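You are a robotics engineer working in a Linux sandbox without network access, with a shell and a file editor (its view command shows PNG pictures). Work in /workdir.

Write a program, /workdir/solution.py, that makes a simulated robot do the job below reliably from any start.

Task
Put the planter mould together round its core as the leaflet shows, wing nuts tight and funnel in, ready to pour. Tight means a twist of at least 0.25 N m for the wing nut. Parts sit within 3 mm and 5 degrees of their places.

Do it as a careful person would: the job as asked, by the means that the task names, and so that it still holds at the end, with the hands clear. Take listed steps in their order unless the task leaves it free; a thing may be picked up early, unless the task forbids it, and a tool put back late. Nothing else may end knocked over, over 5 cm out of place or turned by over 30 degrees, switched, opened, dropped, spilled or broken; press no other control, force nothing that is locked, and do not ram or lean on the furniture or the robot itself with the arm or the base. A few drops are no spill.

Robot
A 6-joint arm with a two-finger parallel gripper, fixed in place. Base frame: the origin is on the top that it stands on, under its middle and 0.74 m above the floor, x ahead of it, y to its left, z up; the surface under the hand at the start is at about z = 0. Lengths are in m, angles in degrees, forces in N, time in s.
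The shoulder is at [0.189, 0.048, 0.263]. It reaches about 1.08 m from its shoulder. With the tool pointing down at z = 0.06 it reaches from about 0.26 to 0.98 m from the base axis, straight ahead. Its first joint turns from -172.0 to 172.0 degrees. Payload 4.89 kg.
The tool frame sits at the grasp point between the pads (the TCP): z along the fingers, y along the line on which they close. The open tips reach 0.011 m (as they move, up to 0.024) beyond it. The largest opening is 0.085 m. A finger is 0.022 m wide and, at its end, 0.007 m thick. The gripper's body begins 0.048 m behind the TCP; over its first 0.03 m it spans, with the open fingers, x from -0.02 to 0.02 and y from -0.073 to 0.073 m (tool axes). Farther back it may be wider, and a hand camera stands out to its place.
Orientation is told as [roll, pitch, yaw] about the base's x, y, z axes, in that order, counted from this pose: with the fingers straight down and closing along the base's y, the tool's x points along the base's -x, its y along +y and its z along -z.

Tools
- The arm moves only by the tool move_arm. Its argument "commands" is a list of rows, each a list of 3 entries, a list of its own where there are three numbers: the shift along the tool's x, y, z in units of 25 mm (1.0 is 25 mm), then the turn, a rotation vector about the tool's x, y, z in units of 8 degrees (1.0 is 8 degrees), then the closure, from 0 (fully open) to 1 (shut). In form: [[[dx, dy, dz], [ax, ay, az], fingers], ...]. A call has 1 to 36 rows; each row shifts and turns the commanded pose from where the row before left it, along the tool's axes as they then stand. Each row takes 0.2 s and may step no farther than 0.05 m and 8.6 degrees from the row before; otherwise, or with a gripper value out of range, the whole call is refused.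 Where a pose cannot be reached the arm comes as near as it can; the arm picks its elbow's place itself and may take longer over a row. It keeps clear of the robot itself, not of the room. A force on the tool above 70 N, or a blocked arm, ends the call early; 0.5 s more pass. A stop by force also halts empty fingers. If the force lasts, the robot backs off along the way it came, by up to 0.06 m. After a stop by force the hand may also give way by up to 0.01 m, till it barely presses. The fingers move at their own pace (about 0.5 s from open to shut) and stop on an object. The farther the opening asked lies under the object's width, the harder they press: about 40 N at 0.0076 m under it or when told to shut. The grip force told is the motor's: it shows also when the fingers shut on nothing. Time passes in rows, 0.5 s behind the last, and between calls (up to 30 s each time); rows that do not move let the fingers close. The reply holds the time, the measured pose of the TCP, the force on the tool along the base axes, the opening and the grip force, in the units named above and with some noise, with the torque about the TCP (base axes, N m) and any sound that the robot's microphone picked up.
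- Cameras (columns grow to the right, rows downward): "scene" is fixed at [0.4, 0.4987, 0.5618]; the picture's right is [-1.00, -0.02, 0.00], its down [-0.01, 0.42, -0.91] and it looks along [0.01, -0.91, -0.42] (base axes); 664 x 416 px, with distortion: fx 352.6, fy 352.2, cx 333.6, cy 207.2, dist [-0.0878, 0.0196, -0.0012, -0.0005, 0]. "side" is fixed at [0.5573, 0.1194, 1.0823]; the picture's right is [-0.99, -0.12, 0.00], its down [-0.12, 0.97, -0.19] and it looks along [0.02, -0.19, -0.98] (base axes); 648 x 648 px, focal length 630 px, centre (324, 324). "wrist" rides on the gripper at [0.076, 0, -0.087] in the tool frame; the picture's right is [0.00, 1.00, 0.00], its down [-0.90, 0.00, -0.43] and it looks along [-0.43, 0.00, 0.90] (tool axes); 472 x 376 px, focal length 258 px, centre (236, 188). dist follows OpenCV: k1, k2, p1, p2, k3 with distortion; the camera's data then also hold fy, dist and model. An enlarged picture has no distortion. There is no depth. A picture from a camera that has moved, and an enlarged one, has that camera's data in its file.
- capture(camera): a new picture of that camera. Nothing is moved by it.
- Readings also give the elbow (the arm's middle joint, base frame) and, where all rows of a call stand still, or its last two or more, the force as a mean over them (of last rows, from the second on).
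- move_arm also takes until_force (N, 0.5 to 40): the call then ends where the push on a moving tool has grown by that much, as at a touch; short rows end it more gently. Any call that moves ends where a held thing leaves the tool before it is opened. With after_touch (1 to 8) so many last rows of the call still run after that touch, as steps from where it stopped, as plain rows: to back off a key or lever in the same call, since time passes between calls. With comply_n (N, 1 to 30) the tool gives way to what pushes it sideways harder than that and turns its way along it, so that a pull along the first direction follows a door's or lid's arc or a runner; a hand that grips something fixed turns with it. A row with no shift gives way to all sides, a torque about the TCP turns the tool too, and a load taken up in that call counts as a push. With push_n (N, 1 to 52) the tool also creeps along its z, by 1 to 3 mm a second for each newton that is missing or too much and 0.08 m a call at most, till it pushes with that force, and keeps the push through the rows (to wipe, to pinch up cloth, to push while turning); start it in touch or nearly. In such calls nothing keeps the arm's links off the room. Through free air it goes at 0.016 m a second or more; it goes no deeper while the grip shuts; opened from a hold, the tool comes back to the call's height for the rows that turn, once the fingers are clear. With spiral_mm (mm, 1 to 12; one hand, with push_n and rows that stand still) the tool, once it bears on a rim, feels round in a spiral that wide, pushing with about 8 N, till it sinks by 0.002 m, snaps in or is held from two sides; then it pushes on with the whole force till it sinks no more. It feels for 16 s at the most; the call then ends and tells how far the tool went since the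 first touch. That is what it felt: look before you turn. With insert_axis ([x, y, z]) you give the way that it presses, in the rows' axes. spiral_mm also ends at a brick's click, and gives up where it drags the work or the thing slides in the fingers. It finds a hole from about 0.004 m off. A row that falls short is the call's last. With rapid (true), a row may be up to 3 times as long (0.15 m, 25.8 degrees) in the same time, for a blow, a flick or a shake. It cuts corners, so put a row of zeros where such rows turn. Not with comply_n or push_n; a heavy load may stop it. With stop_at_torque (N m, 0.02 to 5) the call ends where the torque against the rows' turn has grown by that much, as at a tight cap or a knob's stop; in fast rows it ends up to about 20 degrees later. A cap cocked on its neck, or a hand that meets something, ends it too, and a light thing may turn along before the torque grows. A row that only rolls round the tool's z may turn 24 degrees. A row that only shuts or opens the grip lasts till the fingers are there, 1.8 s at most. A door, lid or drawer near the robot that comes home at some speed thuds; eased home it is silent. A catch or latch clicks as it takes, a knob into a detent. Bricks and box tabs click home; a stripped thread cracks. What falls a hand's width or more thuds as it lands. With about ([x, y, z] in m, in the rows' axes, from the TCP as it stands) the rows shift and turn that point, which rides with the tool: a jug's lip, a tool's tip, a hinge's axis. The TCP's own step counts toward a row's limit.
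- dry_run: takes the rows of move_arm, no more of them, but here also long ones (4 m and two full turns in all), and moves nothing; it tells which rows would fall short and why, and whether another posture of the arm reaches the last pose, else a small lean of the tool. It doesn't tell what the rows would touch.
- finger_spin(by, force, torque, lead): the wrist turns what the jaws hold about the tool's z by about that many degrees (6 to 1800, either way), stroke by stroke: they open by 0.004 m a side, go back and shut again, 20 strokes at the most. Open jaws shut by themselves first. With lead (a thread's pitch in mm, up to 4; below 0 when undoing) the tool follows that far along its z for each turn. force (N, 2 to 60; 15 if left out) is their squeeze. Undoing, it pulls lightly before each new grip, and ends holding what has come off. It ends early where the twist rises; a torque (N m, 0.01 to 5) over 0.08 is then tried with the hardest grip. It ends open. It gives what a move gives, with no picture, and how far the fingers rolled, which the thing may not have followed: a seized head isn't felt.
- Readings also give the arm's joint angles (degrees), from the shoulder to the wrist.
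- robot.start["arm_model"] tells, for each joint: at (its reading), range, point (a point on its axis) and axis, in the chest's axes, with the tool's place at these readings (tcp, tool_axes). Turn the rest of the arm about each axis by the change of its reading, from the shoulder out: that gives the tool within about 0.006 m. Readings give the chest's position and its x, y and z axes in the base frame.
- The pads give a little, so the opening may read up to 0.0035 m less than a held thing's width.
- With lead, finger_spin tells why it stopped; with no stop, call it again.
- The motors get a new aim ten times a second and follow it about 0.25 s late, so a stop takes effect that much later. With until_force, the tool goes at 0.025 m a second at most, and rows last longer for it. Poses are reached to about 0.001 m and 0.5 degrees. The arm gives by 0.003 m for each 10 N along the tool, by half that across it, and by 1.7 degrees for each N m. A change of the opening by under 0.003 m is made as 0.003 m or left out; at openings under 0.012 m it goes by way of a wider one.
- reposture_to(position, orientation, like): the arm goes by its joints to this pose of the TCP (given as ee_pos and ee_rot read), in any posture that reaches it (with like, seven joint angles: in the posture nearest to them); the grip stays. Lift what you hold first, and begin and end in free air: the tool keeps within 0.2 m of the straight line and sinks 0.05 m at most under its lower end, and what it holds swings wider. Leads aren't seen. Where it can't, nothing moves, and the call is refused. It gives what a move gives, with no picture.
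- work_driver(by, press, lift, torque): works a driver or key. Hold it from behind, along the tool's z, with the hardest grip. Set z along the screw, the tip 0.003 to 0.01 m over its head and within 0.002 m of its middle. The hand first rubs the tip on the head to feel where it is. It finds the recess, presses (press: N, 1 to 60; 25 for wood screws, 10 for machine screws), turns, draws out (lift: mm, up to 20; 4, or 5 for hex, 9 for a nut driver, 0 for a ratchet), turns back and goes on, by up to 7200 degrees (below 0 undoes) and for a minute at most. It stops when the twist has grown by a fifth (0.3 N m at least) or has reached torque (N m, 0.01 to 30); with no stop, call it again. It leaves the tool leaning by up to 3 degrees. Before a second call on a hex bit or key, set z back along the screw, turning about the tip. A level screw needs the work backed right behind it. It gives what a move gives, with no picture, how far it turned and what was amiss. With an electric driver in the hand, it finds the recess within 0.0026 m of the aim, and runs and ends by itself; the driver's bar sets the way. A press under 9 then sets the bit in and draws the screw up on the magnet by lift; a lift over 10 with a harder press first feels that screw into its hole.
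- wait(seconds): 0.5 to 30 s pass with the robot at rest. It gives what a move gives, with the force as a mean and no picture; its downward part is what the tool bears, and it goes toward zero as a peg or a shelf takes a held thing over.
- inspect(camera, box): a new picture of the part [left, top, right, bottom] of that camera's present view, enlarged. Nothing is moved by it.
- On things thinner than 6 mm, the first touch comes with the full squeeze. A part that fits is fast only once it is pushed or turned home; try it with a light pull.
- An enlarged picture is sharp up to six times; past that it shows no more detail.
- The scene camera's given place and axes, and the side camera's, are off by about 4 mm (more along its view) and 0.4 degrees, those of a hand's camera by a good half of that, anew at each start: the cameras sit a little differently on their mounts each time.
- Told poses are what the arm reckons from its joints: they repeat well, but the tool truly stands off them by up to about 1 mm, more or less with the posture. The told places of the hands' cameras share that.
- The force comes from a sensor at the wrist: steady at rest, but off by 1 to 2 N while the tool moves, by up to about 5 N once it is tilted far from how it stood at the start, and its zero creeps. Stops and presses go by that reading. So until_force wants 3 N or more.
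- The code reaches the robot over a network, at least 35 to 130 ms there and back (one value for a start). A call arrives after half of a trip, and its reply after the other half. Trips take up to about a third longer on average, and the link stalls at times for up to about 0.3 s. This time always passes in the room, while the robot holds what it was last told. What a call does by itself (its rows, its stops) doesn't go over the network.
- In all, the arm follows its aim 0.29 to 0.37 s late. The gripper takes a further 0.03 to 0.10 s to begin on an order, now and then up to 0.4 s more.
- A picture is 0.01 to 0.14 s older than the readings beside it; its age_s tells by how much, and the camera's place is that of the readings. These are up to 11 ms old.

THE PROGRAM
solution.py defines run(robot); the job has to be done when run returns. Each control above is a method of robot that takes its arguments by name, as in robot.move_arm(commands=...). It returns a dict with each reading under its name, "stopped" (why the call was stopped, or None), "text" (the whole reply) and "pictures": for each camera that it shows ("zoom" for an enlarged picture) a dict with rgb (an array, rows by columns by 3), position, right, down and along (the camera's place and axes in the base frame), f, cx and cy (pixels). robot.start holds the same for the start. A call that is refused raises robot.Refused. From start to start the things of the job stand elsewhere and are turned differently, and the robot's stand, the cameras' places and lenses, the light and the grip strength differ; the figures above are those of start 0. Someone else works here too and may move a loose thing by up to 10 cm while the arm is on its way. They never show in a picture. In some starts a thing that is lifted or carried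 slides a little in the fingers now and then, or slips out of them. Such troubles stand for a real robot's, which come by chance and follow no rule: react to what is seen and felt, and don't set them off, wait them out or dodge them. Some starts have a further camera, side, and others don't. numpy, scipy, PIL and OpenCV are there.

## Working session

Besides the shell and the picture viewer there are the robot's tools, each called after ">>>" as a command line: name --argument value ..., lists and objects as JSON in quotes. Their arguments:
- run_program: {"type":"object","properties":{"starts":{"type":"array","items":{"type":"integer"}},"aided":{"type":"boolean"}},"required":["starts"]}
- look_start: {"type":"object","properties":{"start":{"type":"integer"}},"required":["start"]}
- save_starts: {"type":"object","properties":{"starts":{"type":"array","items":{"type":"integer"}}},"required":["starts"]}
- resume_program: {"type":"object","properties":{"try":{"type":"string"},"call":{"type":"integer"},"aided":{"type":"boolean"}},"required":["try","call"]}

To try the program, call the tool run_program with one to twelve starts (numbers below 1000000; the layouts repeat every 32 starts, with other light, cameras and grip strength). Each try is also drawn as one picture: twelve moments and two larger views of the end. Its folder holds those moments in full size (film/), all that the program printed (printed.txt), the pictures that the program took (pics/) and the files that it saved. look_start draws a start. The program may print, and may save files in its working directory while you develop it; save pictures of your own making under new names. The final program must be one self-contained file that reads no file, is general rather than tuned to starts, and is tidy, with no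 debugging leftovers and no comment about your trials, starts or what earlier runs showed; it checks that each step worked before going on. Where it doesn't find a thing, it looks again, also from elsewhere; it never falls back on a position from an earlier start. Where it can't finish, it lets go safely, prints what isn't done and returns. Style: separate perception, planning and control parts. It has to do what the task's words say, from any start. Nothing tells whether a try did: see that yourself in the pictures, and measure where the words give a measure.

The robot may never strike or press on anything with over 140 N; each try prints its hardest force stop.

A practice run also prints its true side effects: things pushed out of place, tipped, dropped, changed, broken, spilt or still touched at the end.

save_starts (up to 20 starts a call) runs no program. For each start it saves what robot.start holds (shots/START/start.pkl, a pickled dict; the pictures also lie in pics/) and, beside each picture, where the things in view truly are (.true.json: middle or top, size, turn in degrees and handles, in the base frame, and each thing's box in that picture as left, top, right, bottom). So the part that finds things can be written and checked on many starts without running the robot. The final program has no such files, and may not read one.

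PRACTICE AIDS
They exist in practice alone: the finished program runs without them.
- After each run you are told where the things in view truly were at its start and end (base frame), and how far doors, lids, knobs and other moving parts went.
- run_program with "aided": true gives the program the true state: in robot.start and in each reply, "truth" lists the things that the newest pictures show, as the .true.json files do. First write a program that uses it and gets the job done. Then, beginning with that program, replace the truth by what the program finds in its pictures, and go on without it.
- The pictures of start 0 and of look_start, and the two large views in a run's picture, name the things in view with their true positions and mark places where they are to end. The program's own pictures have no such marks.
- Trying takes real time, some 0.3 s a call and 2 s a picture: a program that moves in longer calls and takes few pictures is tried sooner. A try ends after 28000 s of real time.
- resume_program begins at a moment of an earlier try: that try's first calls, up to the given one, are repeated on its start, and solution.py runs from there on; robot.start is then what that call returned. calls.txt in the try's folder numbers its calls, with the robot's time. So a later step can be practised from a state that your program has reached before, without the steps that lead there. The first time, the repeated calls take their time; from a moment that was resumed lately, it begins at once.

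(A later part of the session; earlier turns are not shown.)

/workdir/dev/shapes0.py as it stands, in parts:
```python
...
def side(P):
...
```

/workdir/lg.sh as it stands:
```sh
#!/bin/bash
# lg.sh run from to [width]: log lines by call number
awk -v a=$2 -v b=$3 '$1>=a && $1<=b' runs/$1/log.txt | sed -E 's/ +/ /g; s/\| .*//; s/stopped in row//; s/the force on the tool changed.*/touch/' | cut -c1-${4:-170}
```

>>> run_program --starts '[2,3,4,5,6,7,8,9,10,11,12,13]'

```text
start 2: the program ran to its end; ended at 405 s after 269 calls; force stops 0; side effects: none; picture: runs/019_start2/film.png
truly, at the start (base frame, m): clamping plate middle [0.131, -0.567, 0.066], turned -169.0 degrees; foot piece middle [0.214, -0.33, 0.017], turned 105.0 degrees; core middle [0.442, -0.267, 0.03], turned -112.0 degrees; side piece middle [0.462, -0.834, 0.033], turned 164.0 degrees; side piece middle [0.393, -0.763, 0.033], turned -4.0 degrees; side piece middle [0.249, -0.715, 0.033], turned -122.0 degrees; side piece middle [0.038, -0.748, 0.033], turned 155.0 degrees; collar middle [0.343, -0.318, 0.017], turned -84.0 degrees; clamp bar middle [0.392, -0.602, 0.007], turned -96.0 degrees; sprue funnel middle [0.462, -0.12, 0.024], turned -66.0 degrees; wing nut middle [0.395, -0.444, 0.008], turned -116.0 degrees; wing nut middle [0.326, -0.485, 0.008], turned 144.0 degrees; leaflet middle [0.575, -0.547, 0.133], turned -91.0 degrees; funnel rest middle [0.36, -0.215, 0.012], turned -90.0 degrees
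truly, at the end (base frame, m): clamping plate middle [0.131, -0.567, 0.066], turned -169.0 degrees; foot piece middle [0.13, -0.568, 0.034], turned 101.0 degrees; core middle [0.13, -0.568, 0.069], turned -37.0 degrees; side piece middle [0.462, -0.834, 0.033], turned 164.0 degrees; side piece middle [0.149, -0.541, 0.058], turned 11.0 degrees; side piece middle [0.111, -0.596, 0.058], turned -170.0 degrees; side piece middle [0.157, -0.587, 0.058], turned -80.0 degrees; collar middle [0.343, -0.318, 0.017], turned -84.0 degrees; clamp bar middle [0.392, -0.602, 0.007], turned -96.0 degrees; sprue funnel middle [0.462, -0.12, 0.024], turned -66.0 degrees; wing nut middle [0.395, -0.444, 0.008], turned -116.0 degrees; wing nut middle [0.326, -0.485, 0.008], turned 144.0 degrees
Trying again: the core is not where it was seen.
Trying again: there is no way to take the side piece.
Trying again: there is no way to take the side piece.
Trying again: there is no way to take the side piece.
Trying again: there is no way to take the side piece.
Trying again: there is no way to take the side piece.
Trying again: there is no way to take the side piece.
Trying again: there is no way to take the side piece.
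Trying again: there is no way to take the side piece.
Trying again: there is no way to take the side piece.
Trying again: there is no way to take the side piece.
Trying again: there is no way to take the side piece.
Trying again: there is no way to take the side piece.
Trying again: there is no way to take the side piece.
Trying again: there is no way to take the side piece.
Stopped: too many attempts failed. Not in place: side piece, collar, clamp bar, wing nut, wing nut, funnel.

start 3: the program ran to its end; ended at 62 s after 46 calls; force stops 0; side effects: none; picture: runs/019_start3/film.png
truly, at the start (base frame, m): clamping plate middle [0.452, -0.27, 0.066], turned 56.0 degrees; foot piece middle [0.324, -0.145, 0.017], turned -53.0 degrees; core middle [0.315, 0.143, 0.03], turned 139.0 degrees; side piece middle [0.753, -0.328, 0.033], turned -15.0 degrees; side piece middle [0.629, -0.537, 0.033], turned 81.0 degrees; side piece middle [0.67, -0.385, 0.033], turned 36.0 degrees; side piece middle [0.922, -0.341, 0.033], turned 163.0 degrees; collar middle [0.408, -0.042, 0.017], turned -118.0 degrees; clamp bar middle [0.612, -0.16, 0.007], turned -28.0 degrees; sprue funnel middle [0.465, 0.128, 0.024], turned 174.0 degrees; wing nut middle [0.649, -0.62, 0.008], turned 85.0 degrees; wing nut middle [0.845, -0.439, 0.008], turned 87.0 degrees
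truly, at the end (base frame, m): clamping plate middle [0.452, -0.27, 0.066], turned 56.0 degrees; foot piece middle [0.324, -0.145, 0.017], turned -53.0 degrees; core middle [0.315, 0.143, 0.03], turned 139.0 degrees; side piece middle [0.753, -0.328, 0.033], turned -15.0 degrees; side piece middle [0.629, -0.537, 0.033], turned 81.0 degrees; side piece middle [0.67, -0.385, 0.033], turned 36.0 degrees; side piece middle [0.922, -0.341, 0.033], turned 163.0 degrees; collar middle [0.408, -0.042, 0.017], turned -118.0 degrees; clamp bar middle [0.612, -0.16, 0.007], turned -28.0 degrees; sprue funnel middle [0.465, 0.128, 0.024], turned 174.0 degrees; wing nut middle [0.649, -0.62, 0.008], turned 85.0 degrees; wing nut middle [0.845, -0.439, 0.008], turned 87.0 degrees
Trying again: stopped on the way: the arm fell short.
Trying again: stopped on the way: the arm fell short.
Trying again: stopped on the way: the arm fell short.
Stopped: too many attempts failed. Not in place: foot piece, core, side piece, side piece, side piece, side piece, collar, clamp bar, wing nut, wing nut, funnel.

start 4: the program ran to its end; ended at 1233 s after 745 calls; force stops 0; side effects: none; picture: runs/019_start4/film.png
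truly, at the start (base frame, m): clamping plate middle [0.173, -0.533, 0.066], turned -12.0 degrees; foot piece middle [0.168, -0.322, 0.017], turned -91.0 degrees; core middle [0.168, -0.21, 0.03], turned 82.0 degrees; side piece middle [0.077, -0.864, 0.033], turned -103.0 degrees; side piece middle [0.246, -0.801, 0.033], turned 126.0 degrees; side piece middle [0.358, -0.702, 0.033], turned 45.0 degrees; side piece middle [0.431, -0.86, 0.033], turned 136.0 degrees; collar middle [0.352, -0.35, 0.017], turned -126.0 degrees; clamp bar middle [0.407, -0.553, 0.007], turned -88.0 degrees; sprue funnel middle [0.527, -0.199, 0.024], turned -30.0 degrees; wing nut middle [0.428, -0.777, 0.008], turned -51.0 degrees; wing nut middle [0.026, -0.698, 0.008], turned 129.0 degrees; leaflet middle [0.583, -0.527, 0.133], turned -90.0 degrees; funnel rest middle [0.36, -0.215, 0.012], turned -90.0 degrees
truly, at the end (base frame, m): clamping plate middle [0.162, -0.529, 0.066], turned -10.0 degrees; foot piece middle [0.162, -0.529, 0.034], turned -100.0 degrees; core middle [0.163, -0.529, 0.069], turned 38.0 degrees; side piece middle [0.189, -0.511, 0.058], turned -11.0 degrees; side piece middle [0.181, -0.556, 0.058], turned -100.0 degrees; side piece middle [0.135, -0.549, 0.058], turned 170.0 degrees; side piece middle [0.144, -0.502, 0.058], turned 79.0 degrees; collar middle [0.162, -0.53, 0.09], turned 179.0 degrees; clamp bar middle [0.162, -0.53, 0.115], turned 170.0 degrees; sprue funnel middle [0.527, -0.199, 0.024], turned -30.0 degrees; wing nut middle [0.24, -0.543, 0.133], turned -30.0 degrees; wing nut middle [0.083, -0.515, 0.133], turned 131.0 degrees
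Trying again: there is no way to take the wing nut.
Trying again: the wing nut lies otherwise than planned for.
Trying again: the wing nut does not sit in its place.
Trying again: stopped on the way: stopped in row 4: the held thing left the tool; the commanded pose is now the measured one.
Stopped: a wing nut was not found. Not in place: wing nut, funnel.

start 5: the program ran to its end; ended at 876 s after 495 calls; force stops 0; side effects: none; picture: runs/019_start5/film.png
truly, at the start (base frame, m): clamping plate middle [0.265, -0.504, 0.066], turned -92.0 degrees; foot piece middle [0.183, -0.264, 0.017], turned -85.0 degrees; core middle [0.25, -0.043, 0.03], turned -71.0 degrees; side piece middle [0.295, -0.706, 0.033], turned 121.0 degrees; side piece middle [0.209, -0.824, 0.033], turned -109.0 degrees; side piece middle [0.126, -0.609, 0.033], turned 152.0 degrees; side piece middle [0.135, -0.769, 0.033], turned 94.0 degrees; collar middle [0.36, -0.287, 0.017], turned 131.0 degrees; clamp bar middle [0.385, -0.5, 0.007], turned -90.0 degrees; sprue funnel middle [0.441, -0.071, 0.024], turned -17.0 degrees; wing nut middle [0.121, -0.387, 0.008], turned -167.0 degrees; wing nut middle [0.418, -0.637, 0.008], turned -118.0 degrees
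truly, at the end (base frame, m): clamping plate middle [0.261, -0.524, 0.066], turned -94.0 degrees; foot piece middle [0.261, -0.524, 0.034], turned -4.0 degrees; core middle [0.261, -0.524, 0.069], turned -123.0 degrees; side piece middle [0.236, -0.547, 0.058], turned 176.0 degrees; side piece middle [0.287, -0.503, 0.058], turned -4.0 degrees; side piece middle [0.239, -0.5, 0.058], turned 86.0 degrees; side piece middle [0.282, -0.55, 0.058], turned -94.0 degrees; collar middle [0.261, -0.524, 0.09], turned 115.0 degrees; clamp bar middle [0.262, -0.524, 0.115], turned 86.0 degrees; sprue funnel middle [0.441, -0.071, 0.024], turned -17.0 degrees; wing nut middle [0.121, -0.387, 0.008], turned -167.0 degrees; wing nut middle [0.256, -0.603, 0.133], turned -30.0 degrees
Trying again: stopped on the way: stopped in row 4: the held thing left the tool; the commanded pose is now the measured one.
Trying again: the wing nut lies otherwise than planned for.
Trying again: the wing nut does not sit in its place.
Trying again: the mould is not where it was seen.
stopped on the way: stopped in row 2: the held thing left the tool; the commanded pose is now the measured one
Trying again: there is no way to take the wing nut.
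Trying again: there is no way to take the wing nut.
Trying again: there is no way to take the wing nut.
Trying again: there is no way to take the wing nut.
Trying again: there is no way to take the wing nut.
Trying again: there is no way to take the wing nut.
Trying again: there is no way to take the wing nut.
Trying again: there is no way to take the wing nut.
Trying again: there is no way to take the wing nut.
Stopped: too many attempts failed. Not in place: wing nut, wing nut, funnel.

start 6: the program ran to its end; ended at 1145 s after 695 calls; force stops 0; side effects: none; picture: runs/019_start6/film.png
truly, at the start (base frame, m): clamping plate middle [0.203, -0.567, 0.066], turned -91.0 degrees; foot piece middle [0.159, -0.286, 0.017], turned -51.0 degrees; core middle [0.373, -0.281, 0.03], turned 175.0 degrees; side piece middle [0.509, -0.731, 0.033], turned 19.0 degrees; side piece middle [-0.014, -0.814, 0.033], turned -6.0 degrees; side piece middle [0.224, -0.789, 0.033], turned -108.0 degrees; side piece middle [0.131, -0.84, 0.033], turned -50.0 degrees; collar middle [0.359, -0.375, 0.017], turned 98.0 degrees; clamp bar middle [0.379, -0.821, 0.007], turned -104.0 degrees; sprue funnel middle [0.314, -0.127, 0.017], turned 128.0 degrees; wing nut middle [0.129, -0.765, 0.008], turned 113.0 degrees; wing nut middle [0.048, -0.642, 0.008], turned -164.0 degrees; leaflet middle [0.543, -0.419, 0.133], turned -91.0 degrees; funnel rest middle [0.303, -0.193, 0.012], turned -64.0 degrees
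truly, at the end (base frame, m): clamping plate middle [0.2, -0.586, 0.066], turned -92.0 degrees; foot piece middle [0.2, -0.587, 0.034], turned -2.0 degrees; core middle [0.2, -0.587, 0.069], turned 141.0 degrees; side piece middle [0.225, -0.565, 0.058], turned -2.0 degrees; side piece middle [0.222, -0.613, 0.058], turned -94.0 degrees; side piece middle [0.177, -0.563, 0.058], turned 88.0 degrees; side piece middle [0.176, -0.61, 0.058], turned 178.0 degrees; collar middle [0.2, -0.588, 0.09], turned 6.0 degrees; clamp bar middle [0.201, -0.586, 0.115], turned -92.0 degrees; sprue funnel middle [0.314, -0.127, 0.017], turned 128.0 degrees; wing nut middle [-0.037, -0.705, 0.012], turned -115.0 degrees; wing nut middle [0.197, -0.666, 0.133], turned 146.0 degrees
Trying again: the fingers did not close on the side piece as planned.
Trying again: the wing nut slipped out of the fingers.
Trying again: the wing nut does not sit in its place.
Trying again: the mould is not where it was seen.
stopped on the way: stopped in row 2: the held thing left the tool; the commanded pose is now the measured one
Trying again: the wing nut does not go into its place.
Trying again: the wing nut does not go into its place.
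Stopped: too many attempts failed. Not in place: wing nut, wing nut, funnel.

start 7: the program ran to its end; ended at 1031 s after 631 calls; force stops 0; side effects: none; picture: runs/019_start7/film.png
truly, at the start (base frame, m): clamping plate middle [0.245, -0.5, 0.066], turned -90.0 degrees; foot piece middle [0.085, -0.379, 0.017], turned 178.0 degrees; core middle [0.289, -0.173, 0.03], turned -16.0 degrees; side piece middle [0.371, -0.661, 0.033], turned -23.0 degrees; side piece middle [0.29, -0.862, 0.033], turned 161.0 degrees; side piece middle [0.123, -0.652, 0.033], turned 24.0 degrees; side piece middle [0.496, -0.842, 0.033], turned -78.0 degrees; collar middle [0.281, -0.291, 0.017], turned -130.0 degrees; clamp bar middle [0.401, -0.503, 0.007], turned -95.0 degrees; sprue funnel middle [0.339, -0.139, 0.017], turned -107.0 degrees; wing nut middle [0.135, -0.763, 0.008], turned -65.0 degrees; wing nut middle [0.201, -0.646, 0.008], turned -7.0 degrees
truly, at the end (base frame, m): clamping plate middle [0.246, -0.52, 0.066], turned -89.0 degrees; foot piece middle [0.246, -0.521, 0.034], turned -179.0 degrees; core middle [0.246, -0.521, 0.069], turned -47.0 degrees; side piece middle [0.222, -0.499, 0.058], turned 91.0 degrees; side piece middle [0.269, -0.545, 0.058], turned -89.0 degrees; side piece middle [0.222, -0.546, 0.058], turned -179.0 degrees; side piece middle [0.269, -0.498, 0.058], turned 1.0 degrees; collar middle [0.246, -0.522, 0.09], turned 142.0 degrees; clamp bar middle [0.247, -0.521, 0.115], turned -89.0 degrees; sprue funnel middle [0.339, -0.139, 0.017], turned -107.0 degrees; wing nut middle [0.135, -0.763, 0.008], turned -65.0 degrees; wing nut middle [0.247, -0.6, 0.133], turned 148.0 degrees; leaflet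 middle [0.579, -0.505, 0.133], turned -94.0 degrees
Trying again: the wing nut does not sit in its place.
Trying again: the mould is not where it was seen.
stopped on the way: stopped in row 4: the held thing left the tool; the commanded pose is now the measured one
Stopped: a wing nut was not found. Not in place: wing nut, wing nut, funnel.

start 8: the program ran to its end; ended at 70 s after 40 calls; force stops 0; side effects: none; picture: runs/019_start8/film.png
truly, at the start (base frame, m): clamping plate middle [0.54, -0.313, 0.066], turned 37.0 degrees; foot piece middle [0.297, -0.232, 0.017], turned 62.0 degrees; core middle [0.407, 0.142, 0.03], turned 162.0 degrees; side piece middle [0.669, -0.46, 0.033], turned -123.0 degrees; side piece middle [0.918, -0.416, 0.033], turned 145.0 degrees; side piece middle [0.765, -0.362, 0.033], turned 51.0 degrees; side piece middle [0.57, -0.597, 0.033], turned 81.0 degrees; collar middle [0.452, -0.143, 0.017], turned -30.0 degrees; clamp bar middle [0.699, -0.22, 0.007], turned -46.0 degrees; sprue funnel middle [0.482, -0.013, 0.024], turned 139.0 degrees; wing nut middle [0.708, -0.552, 0.008], turned -89.0 degrees; wing nut middle [0.684, -0.334, 0.008], turned -138.0 degrees; funnel rest middle [0.371, 0.067, 0.012], turned -45.0 degrees
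truly, at the end (base frame, m): clamping plate middle [0.54, -0.313, 0.066], turned 37.0 degrees; foot piece middle [0.297, -0.232, 0.017], turned 62.0 degrees; core middle [0.407, 0.142, 0.03], turned 162.0 degrees; side piece middle [0.669, -0.46, 0.033], turned -123.0 degrees; side piece middle [0.918, -0.416, 0.033], turned 145.0 degrees; side piece middle [0.765, -0.362, 0.033], turned 51.0 degrees; side piece middle [0.57, -0.597, 0.033], turned 81.0 degrees; collar middle [0.452, -0.143, 0.017], turned -30.0 degrees; clamp bar middle [0.699, -0.22, 0.007], turned -46.0 degrees; sprue funnel middle [0.482, -0.013, 0.024], turned 139.0 degrees; wing nut middle [0.708, -0.552, 0.008], turned -89.0 degrees; wing nut middle [0.684, -0.334, 0.008], turned -138.0 degrees
Trying again: stopped on the way: the arm fell short.
Trying again: stopped on the way: the arm fell short.
Trying again: stopped on the way: the arm fell short.
Stopped: too many attempts failed. Not in place: foot piece, core, side piece, side piece, side piece, side piece, collar, clamp bar, wing nut, wing nut, funnel.

start 9: the program ran to its end; ended at 1482 s after 875 calls; force stops 0; side effects: none; picture: runs/019_start9/film.png
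truly, at the start (base frame, m): clamping plate middle [0.536, -0.125, 0.066], turned -101.0 degrees; foot piece middle [0.755, -0.078, 0.017], turned -139.0 degrees; core middle [0.949, -0.424, 0.03], turned 106.0 degrees; side piece middle [0.389, 0.029, 0.033], turned -111.0 degrees; side piece middle [0.289, -0.112, 0.033], turned 52.0 degrees; side piece middle [0.356, -0.238, 0.033], turned 90.0 degrees; side piece middle [0.288, -0.233, 0.033], turned 68.0 degrees; collar middle [0.758, -0.334, 0.017], turned -65.0 degrees; clamp bar middle [0.566, -0.357, 0.007], turned 13.0 degrees; sprue funnel middle [0.961, -0.175, 0.024], turned 119.0 degrees; wing nut middle [0.133, -0.307, 0.008], turned -158.0 degrees; wing nut middle [0.19, -0.247, 0.008], turned 25.0 degrees; leaflet middle [0.593, -0.536, 0.133], turned 180.0 degrees
truly, at the end (base frame, m): clamping plate middle [0.537, -0.139, 0.066], turned -99.0 degrees; foot piece middle [0.538, -0.139, 0.034], turned 171.0 degrees; core middle [0.537, -0.139, 0.069], turned 65.0 degrees; side piece middle [0.518, -0.112, 0.058], turned 82.0 degrees; side piece middle [0.557, -0.166, 0.058], turned -98.0 degrees; side piece middle [0.511, -0.158, 0.058], turned 171.0 degrees; side piece middle [0.564, -0.119, 0.058], turned -9.0 degrees; collar middle [0.537, -0.14, 0.09], turned -75.0 degrees; clamp bar middle [0.538, -0.138, 0.115], turned 81.0 degrees; sprue funnel middle [0.961, -0.175, 0.024], turned 119.0 degrees; wing nut middle [0.252, -0.353, 0.012], turned -60.0 degrees; wing nut middle [0.525, -0.218, 0.133], turned -165.0 degrees
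Trying again: the fingers did not close on the side piece as planned.
Trying again: the wing nut does not sit in its place.
Trying again: stopped on the way: stopped in row 4: the held thing left the tool; the commanded pose is now the measured one.
Trying again: the wing nut lies otherwise than planned for.
Trying again: the wing nut does not go into its place.
Trying again: the wing nut does not go into its place.
Trying again: the wing nut does not go into its place.
Trying again: the wing nut does not go into its place.
Trying again: the mould is not where it was seen.
Stopped: a wing nut was not found. Not in place: wing nut, wing nut, funnel.

start 10: the program ran to its end; ended at 1160 s after 711 calls; force stops 0; side effects: none; picture: runs/019_start10/film.png
truly, at the start (base frame, m): clamping plate middle [0.356, -0.338, 0.066], turned -132.0 degrees; foot piece middle [0.245, -0.202, 0.017], turned -49.0 degrees; core middle [0.184, -0.093, 0.03], turned 105.0 degrees; side piece middle [0.744, -0.576, 0.033], turned -90.0 degrees; side piece middle [0.429, -0.472, 0.033], turned 122.0 degrees; side piece middle [0.524, -0.42, 0.033], turned 45.0 degrees; side piece middle [0.692, -0.502, 0.033], turned 86.0 degrees; collar middle [0.394, -0.053, 0.017], turned -33.0 degrees; clamp bar middle [0.563, -0.197, 0.007], turned -60.0 degrees; sprue funnel middle [0.388, 0.103, 0.024], turned -83.0 degrees; wing nut middle [0.859, -0.378, 0.008], turned 151.0 degrees; wing nut middle [0.652, -0.4, 0.008], turned -86.0 degrees
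truly, at the end (base frame, m): clamping plate middle [0.36, -0.33, 0.066], turned -133.0 degrees; foot piece middle [0.36, -0.329, 0.034], turned 47.0 degrees; core middle [0.36, -0.329, 0.069], turned 60.0 degrees; side piece middle [0.392, -0.328, 0.058], turned -43.0 degrees; side piece middle [0.359, -0.297, 0.058], turned 47.0 degrees; side piece middle [0.327, -0.33, 0.058], turned 136.0 degrees; side piece middle [0.36, -0.362, 0.058], turned -133.0 degrees; collar middle [0.36, -0.33, 0.09], turned -90.0 degrees; clamp bar middle [0.36, -0.33, 0.115], turned -132.0 degrees; sprue funnel middle [0.388, 0.103, 0.024], turned -83.0 degrees; wing nut middle [0.415, -0.271, 0.134], turned 99.0 degrees; wing nut middle [0.306, -0.388, 0.133], turned 72.0 degrees
Trying again: stopped on the way: the arm fell short.
Trying again: the fingers did not close on the wing nut as planned.
Trying again: the wing nut is not on its stud.
Stopped: a wing nut was not found. Not in place: wing nut, funnel.

start 11: the program ran to its end; ended at 1126 s after 672 calls; force stops 1, the hardest at 70 N; side effects: none; picture: runs/019_start11/film.png
truly, at the start (base frame, m): clamping plate middle [0.543, -0.133, 0.066], turned 106.0 degrees; foot piece middle [0.733, -0.162, 0.017], turned 165.0 degrees; core middle [0.839, -0.137, 0.03], turned -77.0 degrees; side piece middle [0.137, -0.267, 0.033], turned -70.0 degrees; side piece middle [0.193, -0.439, 0.033], turned -87.0 degrees; side piece middle [0.34, -0.24, 0.033], turned -13.0 degrees; side piece middle [0.387, -0.05, 0.033], turned 179.0 degrees; collar middle [0.736, -0.34, 0.017], turned 179.0 degrees; clamp bar middle [0.489, -0.337, 0.007], turned 23.0 degrees; sprue funnel middle [0.953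, -0.28, 0.024], turned 14.0 degrees; wing nut middle [0.252, -0.007, 0.008], turned -17.0 degrees; wing nut middle [0.322, -0.375, 0.008], turned -62.0 degrees; leaflet middle [0.54, -0.572, 0.133], turned -178.0 degrees; funnel rest middle [0.835, -0.36, 0.012], turned 180.0 degrees
truly, at the end (base frame, m): clamping plate middle [0.543, -0.134, 0.066], turned 106.0 degrees; foot piece middle [0.543, -0.134, 0.034], turned -164.0 degrees; core middle [0.543, -0.134, 0.069], turned -93.0 degrees; side piece middle [0.559, -0.105, 0.058], turned 16.0 degrees; side piece middle [0.572, -0.149, 0.058], turned -75.0 degrees; side piece middle [0.527, -0.162, 0.058], turned -164.0 degrees; side piece middle [0.515, -0.118, 0.058], turned 106.0 degrees; collar middle [0.543, -0.134, 0.09], turned -165.0 degrees; clamp bar middle [0.543, -0.134, 0.115], turned 106.0 degrees; sprue funnel middle [0.953, -0.28, 0.024], turned 14.0 degrees; wing nut middle [0.231, -0.091, 0.008], turned -29.0 degrees; wing nut middle [0.565, -0.211, 0.133], turned 19.0 degrees
Trying again: the hand met something on its way to the wing nut.
Trying again: the fingers did not close on the wing nut as planned.
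Trying again: the fingers did not close on the wing nut as planned.
Trying again: the fingers did not close on the wing nut as planned.
Trying again: the fingers did not close on the wing nut as planned.
Trying again: the fingers did not close on the wing nut as planned.
Trying again: the fingers did not close on the wing nut as planned.
Trying again: the fingers did not close on the wing nut as planned.
Trying again: there is no way to take the wing nut.
Trying again: the fingers did not close on the wing nut as planned.
Trying again: the fingers did not close on the wing nut as planned.
Trying again: the fingers did not close on the wing nut as planned.
Trying again: the fingers did not close on the wing nut as planned.
Trying again: the fingers did not close on the wing nut as planned.
Trying again: the fingers did not close on the wing nut as planned.
Trying again: the fingers did not close on the wing nut as planned.
Trying again: the fingers did not close on the wing nut as planned.
Trying again: the fingers did not close on the wing nut as planned.
Trying again: the fingers did not close on the wing nut as planned.
Trying again: the fingers did not close on the wing nut as planned.
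Trying again: the fingers did not close on the wing nut as planned.
Trying again: the fingers did not close on the wing nut as planned.
Trying again: the fingers did not close on the wing nut as planned.
Stopped: too many attempts failed. Not in place: wing nut, funnel.

start 12: the program ran to its end; ended at 392 s after 138 calls; force stops 0; side effects: none; picture: runs/019_start12/film.png
truly, at the start (base frame, m): clamping plate middle [0.119, -0.576, 0.066], turned 105.0 degrees; foot piece middle [0.151, -0.361, 0.017], turned -88.0 degrees; core middle [0.166, -0.142, 0.03], turned 128.0 degrees; side piece middle [0.157, -0.768, 0.033], turned 13.0 degrees; side piece middle [0.28, -0.779, 0.033], turned 128.0 degrees; side piece middle [0.399, -0.84, 0.033], turned 132.0 degrees; side piece middle [0.057, -0.787, 0.033], turned -96.0 degrees; collar middle [0.283, -0.316, 0.017], turned -97.0 degrees; clamp bar middle [0.308, -0.549, 0.007], turned -100.0 degrees; sprue funnel middle [0.384, -0.136, 0.024], turned -31.0 degrees; wing nut middle [0.268, -0.701, 0.008], turned -102.0 degrees; wing nut middle [0.115, -0.854, 0.008], turned 170.0 degrees; funnel rest middle [0.31, -0.215, 0.012], turned -90.0 degrees; leaflet middle [0.529, -0.551, 0.133], turned -86.0 degrees
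truly, at the end (base frame, m): clamping plate middle [0.119, -0.576, 0.066], turned 105.0 degrees; foot piece middle [0.118, -0.576, 0.034], turned -75.0 degrees; core middle [0.166, -0.142, 0.03], turned 128.0 degrees; side piece middle [0.157, -0.768, 0.033], turned 13.0 degrees; side piece middle [0.28, -0.779, 0.033], turned 128.0 degrees; side piece middle [0.399, -0.84, 0.033], turned 132.0 degrees; side piece middle [0.057, -0.787, 0.033], turned -96.0 degrees; collar middle [0.283, -0.316, 0.017], turned -97.0 degrees; clamp bar middle [0.308, -0.549, 0.007], turned -100.0 degrees; sprue funnel middle [0.384, -0.136, 0.024], turned -31.0 degrees; wing nut middle [0.268, -0.701, 0.008], turned -102.0 degrees; wing nut middle [0.115, -0.854, 0.008], turned 170.0 degrees
Trying again: there is no way to take the core.
Trying again: there is no way to take the core.
Trying again: there is no way to take the core.
Trying again: there is no way to take the core.
Trying again: there is no way to take the core.
Trying again: there is no way to take the core.
Trying again: there is no way to take the core.
Trying again: there is no way to take the core.
Trying again: there is no way to take the core.
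Trying again: there is no way to take the core.
Trying again: there is no way to take the core.
Trying again: there is no way to take the core.
Trying again: there is no way to take the core.
Trying again: there is no way to take the core.
Stopped: too many attempts failed. Not in place: core, side piece, side piece, side piece, side piece, collar, clamp bar, wing nut, wing nut, funnel.

start 13: the program ran to its end; ended at 1039 s after 647 calls; force stops 0; side effects: none; picture: runs/019_start13/film.png
truly, at the start (base frame, m): clamping plate middle [0.471, -0.34, 0.066], turned -88.0 degrees; foot piece middle [0.403, -0.094, 0.017], turned -64.0 degrees; core middle [0.234, -0.037, 0.03], turned 138.0 degrees; side piece middle [0.678, -0.545, 0.033], turned 126.0 degrees; side piece middle [0.527, -0.54, 0.033], turned 33.0 degrees; side piece middle [0.724, -0.386, 0.033], turned 87.0 degrees; side piece middle [0.766, -0.222, 0.033], turned 14.0 degrees; collar middle [0.521, -0.001, 0.017], turned -132.0 degrees; clamp bar middle [0.618, -0.159, 0.007], turned -51.0 degrees; sprue funnel middle [0.481, 0.122, 0.024], turned 112.0 degrees; wing nut middle [0.688, -0.283, 0.008], turned 12.0 degrees; wing nut middle [0.938, -0.393, 0.008], turned -89.0 degrees; leaflet middle [0.755, 0.004, 0.133], turned -46.0 degrees; funnel rest middle [0.371, 0.067, 0.012], turned -45.0 degrees
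truly, at the end (base frame, m): clamping plate middle [0.472, -0.362, 0.066], turned -91.0 degrees; foot piece middle [0.471, -0.363, 0.034], turned -91.0 degrees; core middle [0.471, -0.363, 0.069], turned 90.0 degrees; side piece middle [0.493, -0.387, 0.058], turned -91.0 degrees; side piece middle [0.447, -0.339, 0.058], turned 89.0 degrees; side piece middle [0.447, -0.386, 0.058], turned 179.0 degrees; side piece middle [0.495, -0.34, 0.058], turned -2.0 degrees; collar middle [0.471, -0.362, 0.09], turned -135.0 degrees; clamp bar middle [0.472, -0.361, 0.115], turned -91.0 degrees; sprue funnel middle [0.481, 0.122, 0.024], turned 112.0 degrees; wing nut middle [0.47, -0.442, 0.134], turned 127.0 degrees; wing nut middle [0.938, -0.393, 0.008], turned -89.0 degrees
solution.py:460: RuntimeWarning: overflow encountered in multiply
  return np.minimum(np.stack(maps) * 4, 255).astype(np.uint8)
Trying again: the wing nut is not where it was seen.
Trying again: the wing nut does not sit in its place.
Trying again: the mould is not where it was seen.
stopped on the way: stopped in row 19: the held thing left the tool; the commanded pose is now the measured one
Trying again: stopped on the way: the arm fell short.
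Stopped: a wing nut was not found. Not in place: wing nut, wing nut, funnel.
```

```bash
cd /workdir
grep -n "ADVANCE wing\|##" runs/019_start7/log.txt | cut -c1-100; n=$(grep "stop_at_torque" runs/019_start7/log.txt | head -1 | awk '{print $1}'); ./lg.sh 019_start7 $((n-6)) $((n+48)) 150 | sed -E "s/\{'stop_at_torque': 0.15\}/T/" 
```

```text
235: 258   383   50 == ADVANCE wing nut
248: 274   408   54 == ADVANCE wing nut
262: 290   431   57 == ADVANCE wing nut
276: 308   462   61 == ADVANCE wing nut
369: 416   657   64 ## Trying again: the wing nut does not sit in its place.
370: 416   657   64 == ADVANCE wing nut
380: 428   680   65 ## Trying again: the mould is not where it was seen.
383: 430   682   65 ## stopped on the way: stopped in row 4: the held thing left the tool; the comma
384: 431   684   65 == ADVANCE wing nut
575: 630  1022  173 ## Stopped: a wing nut was not found. Not in place: wing nut, wing nut, funnel.
 320 490 62 fit o129 held wing 0.69/0.70 [ 0.4 -0.2 -0.7 -0.7 -0.1 -0.1]
 321 490 62 fit o130 both plat 0.82/0.81 [-0.6 0.4 0. 0. 0. 0.2]
 322 491 62 mv 1 z170.0 off [ 0.8 -0.7 -0.2 -0.1 -0.3 -0.4] F [ 0.3 0.2 -2.6] Tz 0.00 w42.0 q6 -160 
 323 492 62 mv 1 z171.2 off [ 0.2 -0.6 0.5 0.4 -0.4 -0.3] F [ 0.6 0.3 -2.5] Tz 0.00 w42.0 q6 -160 
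 324 493 62 mv 1 z170.1 off [ 0.5 -1.2 0.1 0.4 -0.3 -0.1] F [ 1. 0.1 -2.2] Tz 0.00 w42.0 q6 -160 
 325 495 62 mv 8 {'until_force': 8} z156.6 off [ 0.9 -0.5 0.1 0.4 -0.2 0.1] F [ 0.4 0. -0.6] Tz 0.02 w42.0 q6 -160 STOP  8: touch
 325 495 62 lowered 8 [ 0.4 0.6 -1.1 0. 0.1 0.2]
 326 503 62 mv 35 T z155.8 off [-0.2 -1.1 1.7 -0. -0.1 -0.1] F [-4. -0.1 -0.6] Tz 0.07 w42.0 q6 100 
 327 505 62 mv 1 z155.8 off [-0.2 -1.1 1.7 -0. -0.1 -0.2] F [ 0.5 0.8 -1. ] Tz 0.03 w53.6 q6 100 
 330 509 62 mv 1 z150.1 off [-0.1 -1. 1.3 0.4 0.1 -0.2] F [-2.4 0.2 -1.2] Tz -0.01 w18.9 q6 10 
 331 510 62 mv 1 z150.1 off [-0.1 -1. 2.8 0.5 0.1 -0.2] F [-2.6 2.5 1.8] Tz -0.02 w18.9 q6 10 
 332 512 62 mv 7 T z149.6 off [ 0.1 -1.3 2.3 0.1 -0.1 -0.6] F [-1.7 -1.5 0.6] Tz 0.06 w18.9 q6 90 
 333 513 62 mv 1 z148.0 off [ 0.5 -0.9 0.7 0.2 -0.1 -0.4] F [ 0.1 0.1 -1.7] Tz 0.01 w53.6 q6 90 
 334 514 62 mv 1 z151.0 off [ 0.9 -1.6 1.2 0.4 -0.2 -0.3] F [ 0.5 0.7 -1.7] Tz 0.01 w53.6 q6 90 
 336 517 62 mv 1 z150.8 off [ 0.7 -1.2 1. 0.1 -0.1 -0.2] F [ 0.5 0.3 -1.4] Tz -0.01 w18.9 q6 -90 
 337 518 62 mv 1 z150.8 off [ 0.7 -1.2 2.5 0.1 -0.1 -0.2] F [0. 1.1 1.2] Tz -0.01 w18.9 q6 -90 
 338 523 62 mv 15 T z150.3 off [ 0.9 -1. 2. 0.1 -0.1 -0.3] F [-0.1 1. 2.1] Tz 0.03 w18.9 q6 90 
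 339 524 62 mv 1 z149.3 off [ 0.7 -1.2 1. 0.1 -0.1 -0.4] F [-0.4 0.3 -0.7] Tz 0.02 w54.1 q6 90 
 340 525 62 mv 1 z151.1 off [ 1.1 -1.2 1.6 -0. -0.2 -0.3] F [ 0.1 0.4 -1.1] Tz 0.02 w54.1 q6 90 
 342 529 62 mv 1 z151.0 off [ 1.1 -1.2 1.5 0.1 -0.2 -0.4] F [-0.2 0.6 -1.4] Tz 0.03 w18.9 q6 -90 
 343 530 62 mv 1 z151.0 off [ 1.1 -1.2 3. 0.1 -0.2 -0.4] F [0. 1.1 1.3] Tz 0.02 w18.9 q6 -90 
 344 534 62 mv 15 T z150.3 off [ 1. -1.3 2.3 0.2 -0.3 -0.6] F [0.3 0.7 1.8] Tz 0.04 w18.9 q6 90 
 345 535 62 mv 1 z149.4 off [ 0.9 -1.3 1.4 0.2 -0.3 -0.6] F [-0.5 0.8 -1.3] Tz 0.01 w53.6 q6 90 
 346 536 62 mv 1 z150.3 off [ 0.3 -1.1 1.1 0.1 0.2 -0.6] F [-0.4 0. -1.1] Tz 0.00 w53.6 q6 90 
 348 540 62 mv 1 z150.5 off [ 0.4 -1.6 1.3 -0. -0.2 -0.2] F [-1.1 -2.5 -1.6] Tz 0.03 w18.9 q6 -90 
 349 541 62 mv 1 z150.5 off [ 0.4 -1.6 2.8 -0. -0.2 -0.2] F [-1.2 -1.6 0.5] Tz 0.03 w18.9 q6 -90 
 350 545 62 mv 16 T z149.9 off [ 2.3 -1.6 2.2 0.1 -0.1 -0.1] F [ 3.4 -2.3 1. ] Tz 0.06 w18.9 q6 90 
 351 546 62 mv 1 z149.8 off [ 2.4 -1.5 2.1 0. 0.1 -0.1] F [-0.1 0. -1.4] Tz 0.02 w53.6 q6 90 
 352 547 62 mv 1 z149.7 off [ 1. -1.2 1.3 0.3 0.2 -0.1] F [ 0.2 -0.1 -1.3] Tz 0.02 w53.6 q6 90 
 354 551 62 mv 1 z149.8 off [ 1. -1.6 1.4 -0. -0.3 -0.3] F [-0.1 -2.2 -0.4] Tz 0.02 w18.9 q6 -90 
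 355 552 62 mv 1 z149.8 off [ 1. -1.6 2.9 0.1 -0.2 -0.3] F [-0.1 0.4 3. ] Tz 0.02 w18.9 q6 -90 
 356 556 62 mv 16 T z149.4 off [ 3.3 -1.2 2.5 -0.1 -0.5 -0.3] F [ 7.2 -2.1 1. ] Tz 0.04 w18.9 q6 90 
 357 558 62 mv 1 z149.3 off [ 3.3 -1.2 2.4 -0. -0.5 -0.3] F [ 0.6 0.2 -1.3] Tz -0.01 w53.6 q6 90 
 358 558 62 mv 1 z149.3 off [ 0.7 -1.4 1.2 0.4 -0.2 -0.3] F [-0.3 0.1 -0.9] Tz -0.01 w53.6 q6 90 
 360 562 62 mv 1 z149.3 off [ 0.8 -1.1 1.2 0.1 -0. -0.3] F [ 0. 0.7 -1.7] Tz 0.01 w18.9 q6 -90 
 361 563 62 mv 1 z149.3 off [ 0.8 -1.1 2.7 0.1 -0. -0.3] F [-0.1 1. 0.5] Tz 0.02 w18.9 q6 -90 
 362 567 62 mv 15 T z148.6 off [ 2.6 -0.8 2. 0.2 -0.3 -0.6] F [4.4 0.9 1.7] Tz 0.00 w18.0 q6 90 
 363 569 62 mv 1 z148.6 off [ 2.6 -0.8 2. 0.2 -0.2 -0.6] F [ 0.6 0.5 -0.5] Tz 0.00 w54.1 q6 90 
 364 570 62 mv 1 z149.8 off [ 1. -1.4 1.3 0.4 -0.1 -0.6] F [ 0.1 0.7 -0.8] Tz 0.00 w54.1 q6 90 
 366 574 62 mv 1 z149.3 off [ 0.9 -0.7 0.8 0.3 -0.1 -0.3] F [-0.1 3.4 -0.6] Tz 0.01 w18.0 q6 -90 
 367 575 62 mv 1 z149.3 off [ 0.9 -0.6 2.3 0.2 -0.1 -0.3] F [0.3 1.8 1.1] Tz 0.02 w18.0 q6 -90 
 368 578 62 mv 16 T z148.9 off [ 2. -0.8 1.9 0.3 -0.3 -0.2] F [3.6 1.1 1.4] Tz 0.08 w17.2 q6 90 
 369 580 62 mv 1 z148.9 off [ 2.1 -0.7 1.9 0.3 -0.3 -0.3] F [ 0.1 0.2 -1.4] Tz 0.04 w54.4 q6 90 
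 370 581 62 mv 1 z150.2 off [ 0.9 -1.4 1.6 -0. -0.2 -0.8] F [-0.3 0. -1.5] Tz 0.02 w54.4 q6 91 
 372 585 62 mv 1 z149.6 off [ 0.5 -1. 1. 0.5 -0.1 -0.6] F [-0.7 1.8 -0.6] Tz -0.02 w17.2 q6 -90 
 373 586 62 mv 1 z149.6 off [ 0.5 -1. 2.5 0.5 -0.1 -0.6] F [-3. 2.5 1.7] Tz -0.03 w17.2 q6 -90 
 374 591 62 mv 16 T z149.1 off [ 0.7 -0.9 2. 0.3 -0. -0.5] F [-2.3 3.1 2.1] Tz 0.05 w16.8 q6 90 
```

```bash
cd /workdir && grep -h "TEXT" runs/019_start{3,8,10,13,11}/log.txt | cut -c1-1000 | awk 'NR==1||NR==4||NR>6'
```

```text
  43    54   20    TEXT time_s: 53.7 / ee_pos: [0.2082, 0.2287, 0.3607] / ee_rot: [-0.1, 0.1, -120.8] / ft_force: [0.3, -0.6, -0.1] / torque: [0.1, 0.03, 0.01] / width: 0.085 / grip_force: 0.0 / joint angles: [27.5, -36.8, 0.0, 126.9, 90.1, 89.9, 148.3] / elbow: [-0.1692, -0.111, 0.603] / out of reach, approached as far as the arm can: row 8 (row 8: the arm would meet the robot's body; short by 0.043 m and 6.0 degrees) / joints allow a turn about the tool's z of: [20.0, -320.0] / chest position: [-0.0001, -0.0001, 0.2631] / chest axes: [[1.0, 0.0001, 0.0], [-0.0001, 1.0, 0.0], [0.0, 0.0, 1.0]] q [ 28. -37. 127.  90.  90. 148.] want [ 25. 206. 350.]
  37    61   17    TEXT time_s: 60.9 / ee_pos: [0.1041, 0.1875, 0.3731] / ee_rot: [0.1, 0.3, 165.5] / ft_force: [0.1, 0.0, 0.1] / torque: [0.01, 0.04, 0.02] / width: 0.0851 / grip_force: 0.1 / joint angles: [33.2, -53.3, 0.0, 128.8, 75.7, 90.2, -132.4] / elbow: [-0.2292, -0.1812, 0.517] / out of reach, approached as far as the arm can: row 31 (row 31: the arm would meet the robot's body; short by 0.003 m and 0.0 degrees) / joints allow a turn about the tool's z of: [300.0, 0.0] / chest position: [-0.0002, 0.0, 0.2628] / chest axes: [[1.0, 0.0, 0.0], [0.0, 1.0, 0.0], [0.0, 0.0, 1.0]] q [  33.  -53.  129.   76.   90.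 -132.] want [ 74. 177. 349.]
 389   638   53    TEXT time_s: 638.3 / ee_pos: [0.8554, -0.3695, 0.1937] / ee_rot: [-0.1, 0.4, -99.0] / ft_force: [-0.1, 1.0, -0.5] / torque: [-0.13, -0.02, 0.02] / width: 0.054 / grip_force: 0.0 / joint angles: [-33.8, 62.2, 0.0, 31.4, 93.4, 89.7, 65.2] / elbow: [0.376, -0.203, 0.4609] / joints allow a turn about the tool's z of: [110.0, -240.0] / chest position: [0.0001, 0.0, 0.263] / chest axes: [[1.0, 0.0001, 0.0], [-0.0001, 1.0, 0.0], [0.0, 0.0, 1.0]] q [-34.  62.  31.  93.  90.  65.] want [ 855. -383.  193.]
 451   715   80    TEXT time_s: 715.2 / ee_pos: [0.2477, 0.2786, 0.327] / ee_rot: [0.0, 0.0, -164.8] / ft_force: [0.5, 0.2, 0.2] / torque: [0.01, 0.1, 0.01] / width: 0.0 / grip_force: 17.6 / joint angles: [32.5, -24.4, 0.0, 126.4, 102.0, 90.0, -162.7] / elbow: [-0.092, -0.089, 0.6498] / out of reach, approached as far as the arm can: row 3 (row 3: the arm would meet the robot's body; short by 0.004 m and 0.0 degrees) / joints allow a turn about the tool's z of: [330.0, -10.0] / chest position: [0.0, 0.0001, 0.2631] / chest axes: [[1.0, 0.0, 0.0], [0.0, 1.0, 0.0], [0.0, 0.0, 1.0]] q [  32.  -24.  126.  102.   90. -163.] want [195. 257. 321.]
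 296   441   62    TEXT time_s: 441.4 / ee_pos: [0.2643, -0.007, 0.0682] / ee_rot: [-3.0, 15.6, -19.2] / ft_force: [0.4, -0.2, 0.3] / torque: [0.02, 0.03, 0.02] / width: 0.0389 / grip_force: 0.1 / joint angles: [-33.2, -1.7, 0.0, 159.1, 142.9, 96.6, -13.6] / elbow: [0.053, 0.013, 0.6881] / out of reach, approached as far as the arm can: row 5 (row 5: the arm would meet the robot's body; short by 0.003 m and 0.0 degrees) / joints allow a turn about the tool's z of: [0.0, -160.0] / chest position: [-0.0001, -0.0, 0.2631] / chest axes: [[1.0, 0.0, 0.0], [0.0, 1.0, 0.0], [0.0, 0.0, 1.0]] q [-33.  -2. 159. 143.  97. -14.] want [258.  -6.  45.]
 352   547   81    TEXT time_s: 547.0 / ee_pos: [0.2531, -0.0281, 0.0291] / ee_rot: [0.2, 26.4, -51.4] / ft_force: [0.0, 0.0, 9.7] / mean force: [0.55, -0.77, 3.34] / torque: [-0.01, 0.06, 0.07] / width: 0.0132 / grip_force: 30.0 / joint angles: [-51.7, 13.0, 0.0, 157.6, 144.2, 90.0, -0.3] / elbow: [0.1249, -0.071, 0.6771] / joints allow a turn about the tool's z of: [170.0, -170.0] / chest position: [-0.0001, -0.0, 0.2631] / chest axes: [[1.0, 0.0, 0.0001], [0.0, 1.0, 0.0], [-0.0001, 0.0, 1.0]] / stops so far: 1, the hardest at 70 N / stopped in row 1: the force on the tool passed its limit at 70 N (the readings are from after the stop); the commanded pose is now the measured one q [-52.  13. 158. 144.  90.  -0.] want [252. -27.  28.]
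```

```bash
cd /workdir && ./lg.sh 019_start7 375 418 150 | sed -E "s/\{'stop_at_torque': 0.15\}/T/; s/^ *([0-9]+) [0-9]+ [0-9]+/\1/"; ls runs/019_start7/film
```

```text
375 mv 1 z149.1 off [ 0.7 -0.9 2. 0.3 -0. -0.5] F [ 0.1 0. -1.1] Tz 0.01 w54.1 q6 90 
376 mv 1 z149.2 off [ 0.9 -1.1 0.7 0.1 -0.1 -0.5] F [-0.1 0.4 -1.4] Tz -0.01 w54.1 q6 90 
378 mv 1 z149.7 off [ 1. -1.1 1.2 0.4 -0.1 -0.4] F [ 0.8 -0.6 -0.8] Tz 0.01 w16.8 q6 -90 
379 mv 1 z149.7 off [ 1. -1.1 2.7 0.4 -0.1 -0.4] F [0.4 0.2 1.1] Tz 0.01 w16.8 q6 -90 
380 mv 16 T z149.1 off [-1.9 -1.1 2.1 0.1 0.5 -0.7] F [-7.7 0.3 1.9] Tz 0.05 w16.8 q6 90 
381 mv 1 z149.0 off [-2. -1.1 2. 0.1 0.5 -0.8] F [-0.4 0. -1.4] Tz 0.02 w54.1 q6 90 
382 mv 1 z150.2 off [ 1.3 -1.1 1.7 0. 0.3 -0.8] F [-0.1 0.5 -1.5] Tz -0.01 w54.1 q6 90 
384 mv 1 z149.7 off [ 1. -1.1 1.2 0.4 -0.1 -0.5] F [ 0.5 0.2 -0.8] Tz -0.01 w16.8 q6 -90 
385 mv 1 z149.7 off [ 1. -1.1 2.7 0.4 -0.1 -0.5] F [0.2 0.7 1.3] Tz 0.00 w16.8 q6 -90 
386 mv 16 T z149.2 off [-3.4 -1.3 2.2 0. 0.6 -0.9] F [-11.6 0.1 2.6] Tz 0.07 w16.8 q6 90 
387 mv 1 z149.1 off [-3.4 -1.3 2.1 0. 0.6 -1. ] F [ 0.3 -0.7 -0.8] Tz 0.03 w54.1 q6 90 
388 mv 1 z149.1 off [ 0.6 -1.1 0.7 0.1 -0. -0.5] F [ 0.7 0. -1.2] Tz 0.02 w54.1 q6 90 
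390 mv 1 z149.5 off [ 0.7 -1.6 1.1 0.2 -0.1 -0.4] F [ 0.8 -2.3 -1.1] Tz 0.03 w16.3 q6 -90 
391 mv 1 z149.5 off [ 0.7 -1.6 2.6 0.2 -0.1 -0.4] F [ 0.2 -0.2 0.9] Tz 0.02 w16.3 q6 -90 
392 mv 15 T z148.8 off [-1.2 -1.4 1.9 -0.1 0.3 -0.6] F [-5.4 -1.7 1.5] Tz 0.06 w16.8 q6 90 
393 mv 1 z148.8 off [-1.3 -1.5 1.9 -0.1 0.3 -0.6] F [ 0.4 0.2 -0.8] Tz 0.01 w54.1 q6 90 
394 mv 1 z150.0 off [ 0.5 -1.2 1.4 0.2 -0.2 -0.6] F [ 0. 0.5 -1.6] Tz 0.00 w54.1 q6 90 
396 mv 1 z149.7 off [ 0.6 -2. 1.1 0.3 -0.1 -0.5] F [ 0.9 -2.1 -0.6] Tz 0.00 w16.3 q6 -90 
397 mv 1 z149.7 off [ 0.6 -2. 2.6 0.3 -0.1 -0.5] F [-1.7 -0.8 3.2] Tz 0.01 w16.3 q6 -90 
398 mv 16 T z150.3 off [0. 0. 0. 0. 0. 0.] F [ 0.5 -0.5 -0.4] Tz -0.25 w16.8 q6 -45 STOP  6: the torque grew by the amo
399 mv 3 z150.5 off [ 0.1 0.1 0.2 -0. -0. 0.5] F [ 0.3 0.8 -0.8] Tz 0.00 w16.8 q6 -42 
400 mv 3 z150.6 off [ 0.1 0.2 0.3 -0.1 -0. 0.5] F [ 0.6 0.4 -0.5] Tz 0.09 w16.3 q6 -39 
401 mv 3 z150.6 off [ 0.3 0.1 0.3 -0.2 -0.1 0.8] F [0.3 0.6 1.6] Tz 0.28 w16.3 q6 -36 
402 mv 3 z150.6 off [ 0.5 -0.3 0.3 0.1 -0. 0.8] F [ 3.2 -1.8 0.5] Tz 0.31 w17.2 q6 -32 
403 mv 3 z150.6 off [ 0.5 -0.3 0.3 -0.1 -0.1 1.4] F [ 2.1 -1.9 0.1] Tz 0.49 w17.7 q6 -29 
404 mv 3 z150.6 off [ 0.5 -0.4 0.3 -0. -0.1 1.3] F [ 2.7 -1.7 0.6] Tz 0.56 w17.7 q6 -26 
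405 mv 3 z150.4 off [ 0.3 -0.5 0.1 -0. -0.2 1.4] F [ 2.9 -2.4 0.9] Tz 0.67 w17.7 q6 -22 
406 mv 1 z150.4 off [ 0.3 -0.6 0.1 -0.1 -0.2 1.4] F [ 0.2 0. -1.7] Tz 0.03 w53.6 q6 -22 
408 fit o131 confirm wing 0.78/0.75 [ 3.4 -0.7 -0.6 0.1 0.4 11. ]
409 see [ 245. -580. 133.] 0.2 True tilt 0
410 fit o132 confirm plat 0.85 [ 2.2 -1. -0. 0. 0. 0.6]
411 fit o133 confirm wing 0.75/0.75 [ 2.7 -1. -1.5 0.5 0.6 11. ]
412 see [ 245. -580. 133.] 0.2 True tilt 0
413 fit o134 confirm plat 0.87 [-0. -0.2 -0.2 0. 0. 0.3]
414 fit o135 confirm wing 0.74/0.74 [ 2.8 -0.6 -0.2 -0.5 -0.2 11.3]
415 see [ 245. -580. 133.] 0.2 True tilt 20
416 fit o136 confirm plat 0.85 [ 0. 0.3 -0.1 0. 0. -0. ]
416 ## Trying again: the wing nut does not sit in its place.
416 == ADVANCE wing nut
417 see [ 248. -581. 133.] 0.28 True tilt 20
418 fit o137 examine wing 0.80/0.81 [ 0.1 0. 0.4 -0. -0.4 -0.5]
418 plan width 42 slant 1 tilt 0>1 final effort 12
00_0s.png
01_40s.png
02_80s.png
03_112s.png
04_164s.png
05_234s.png
06_332s.png
07_467s.png
08_647s.png
09_761s.png
10_897s.png
11_1031s.png
```

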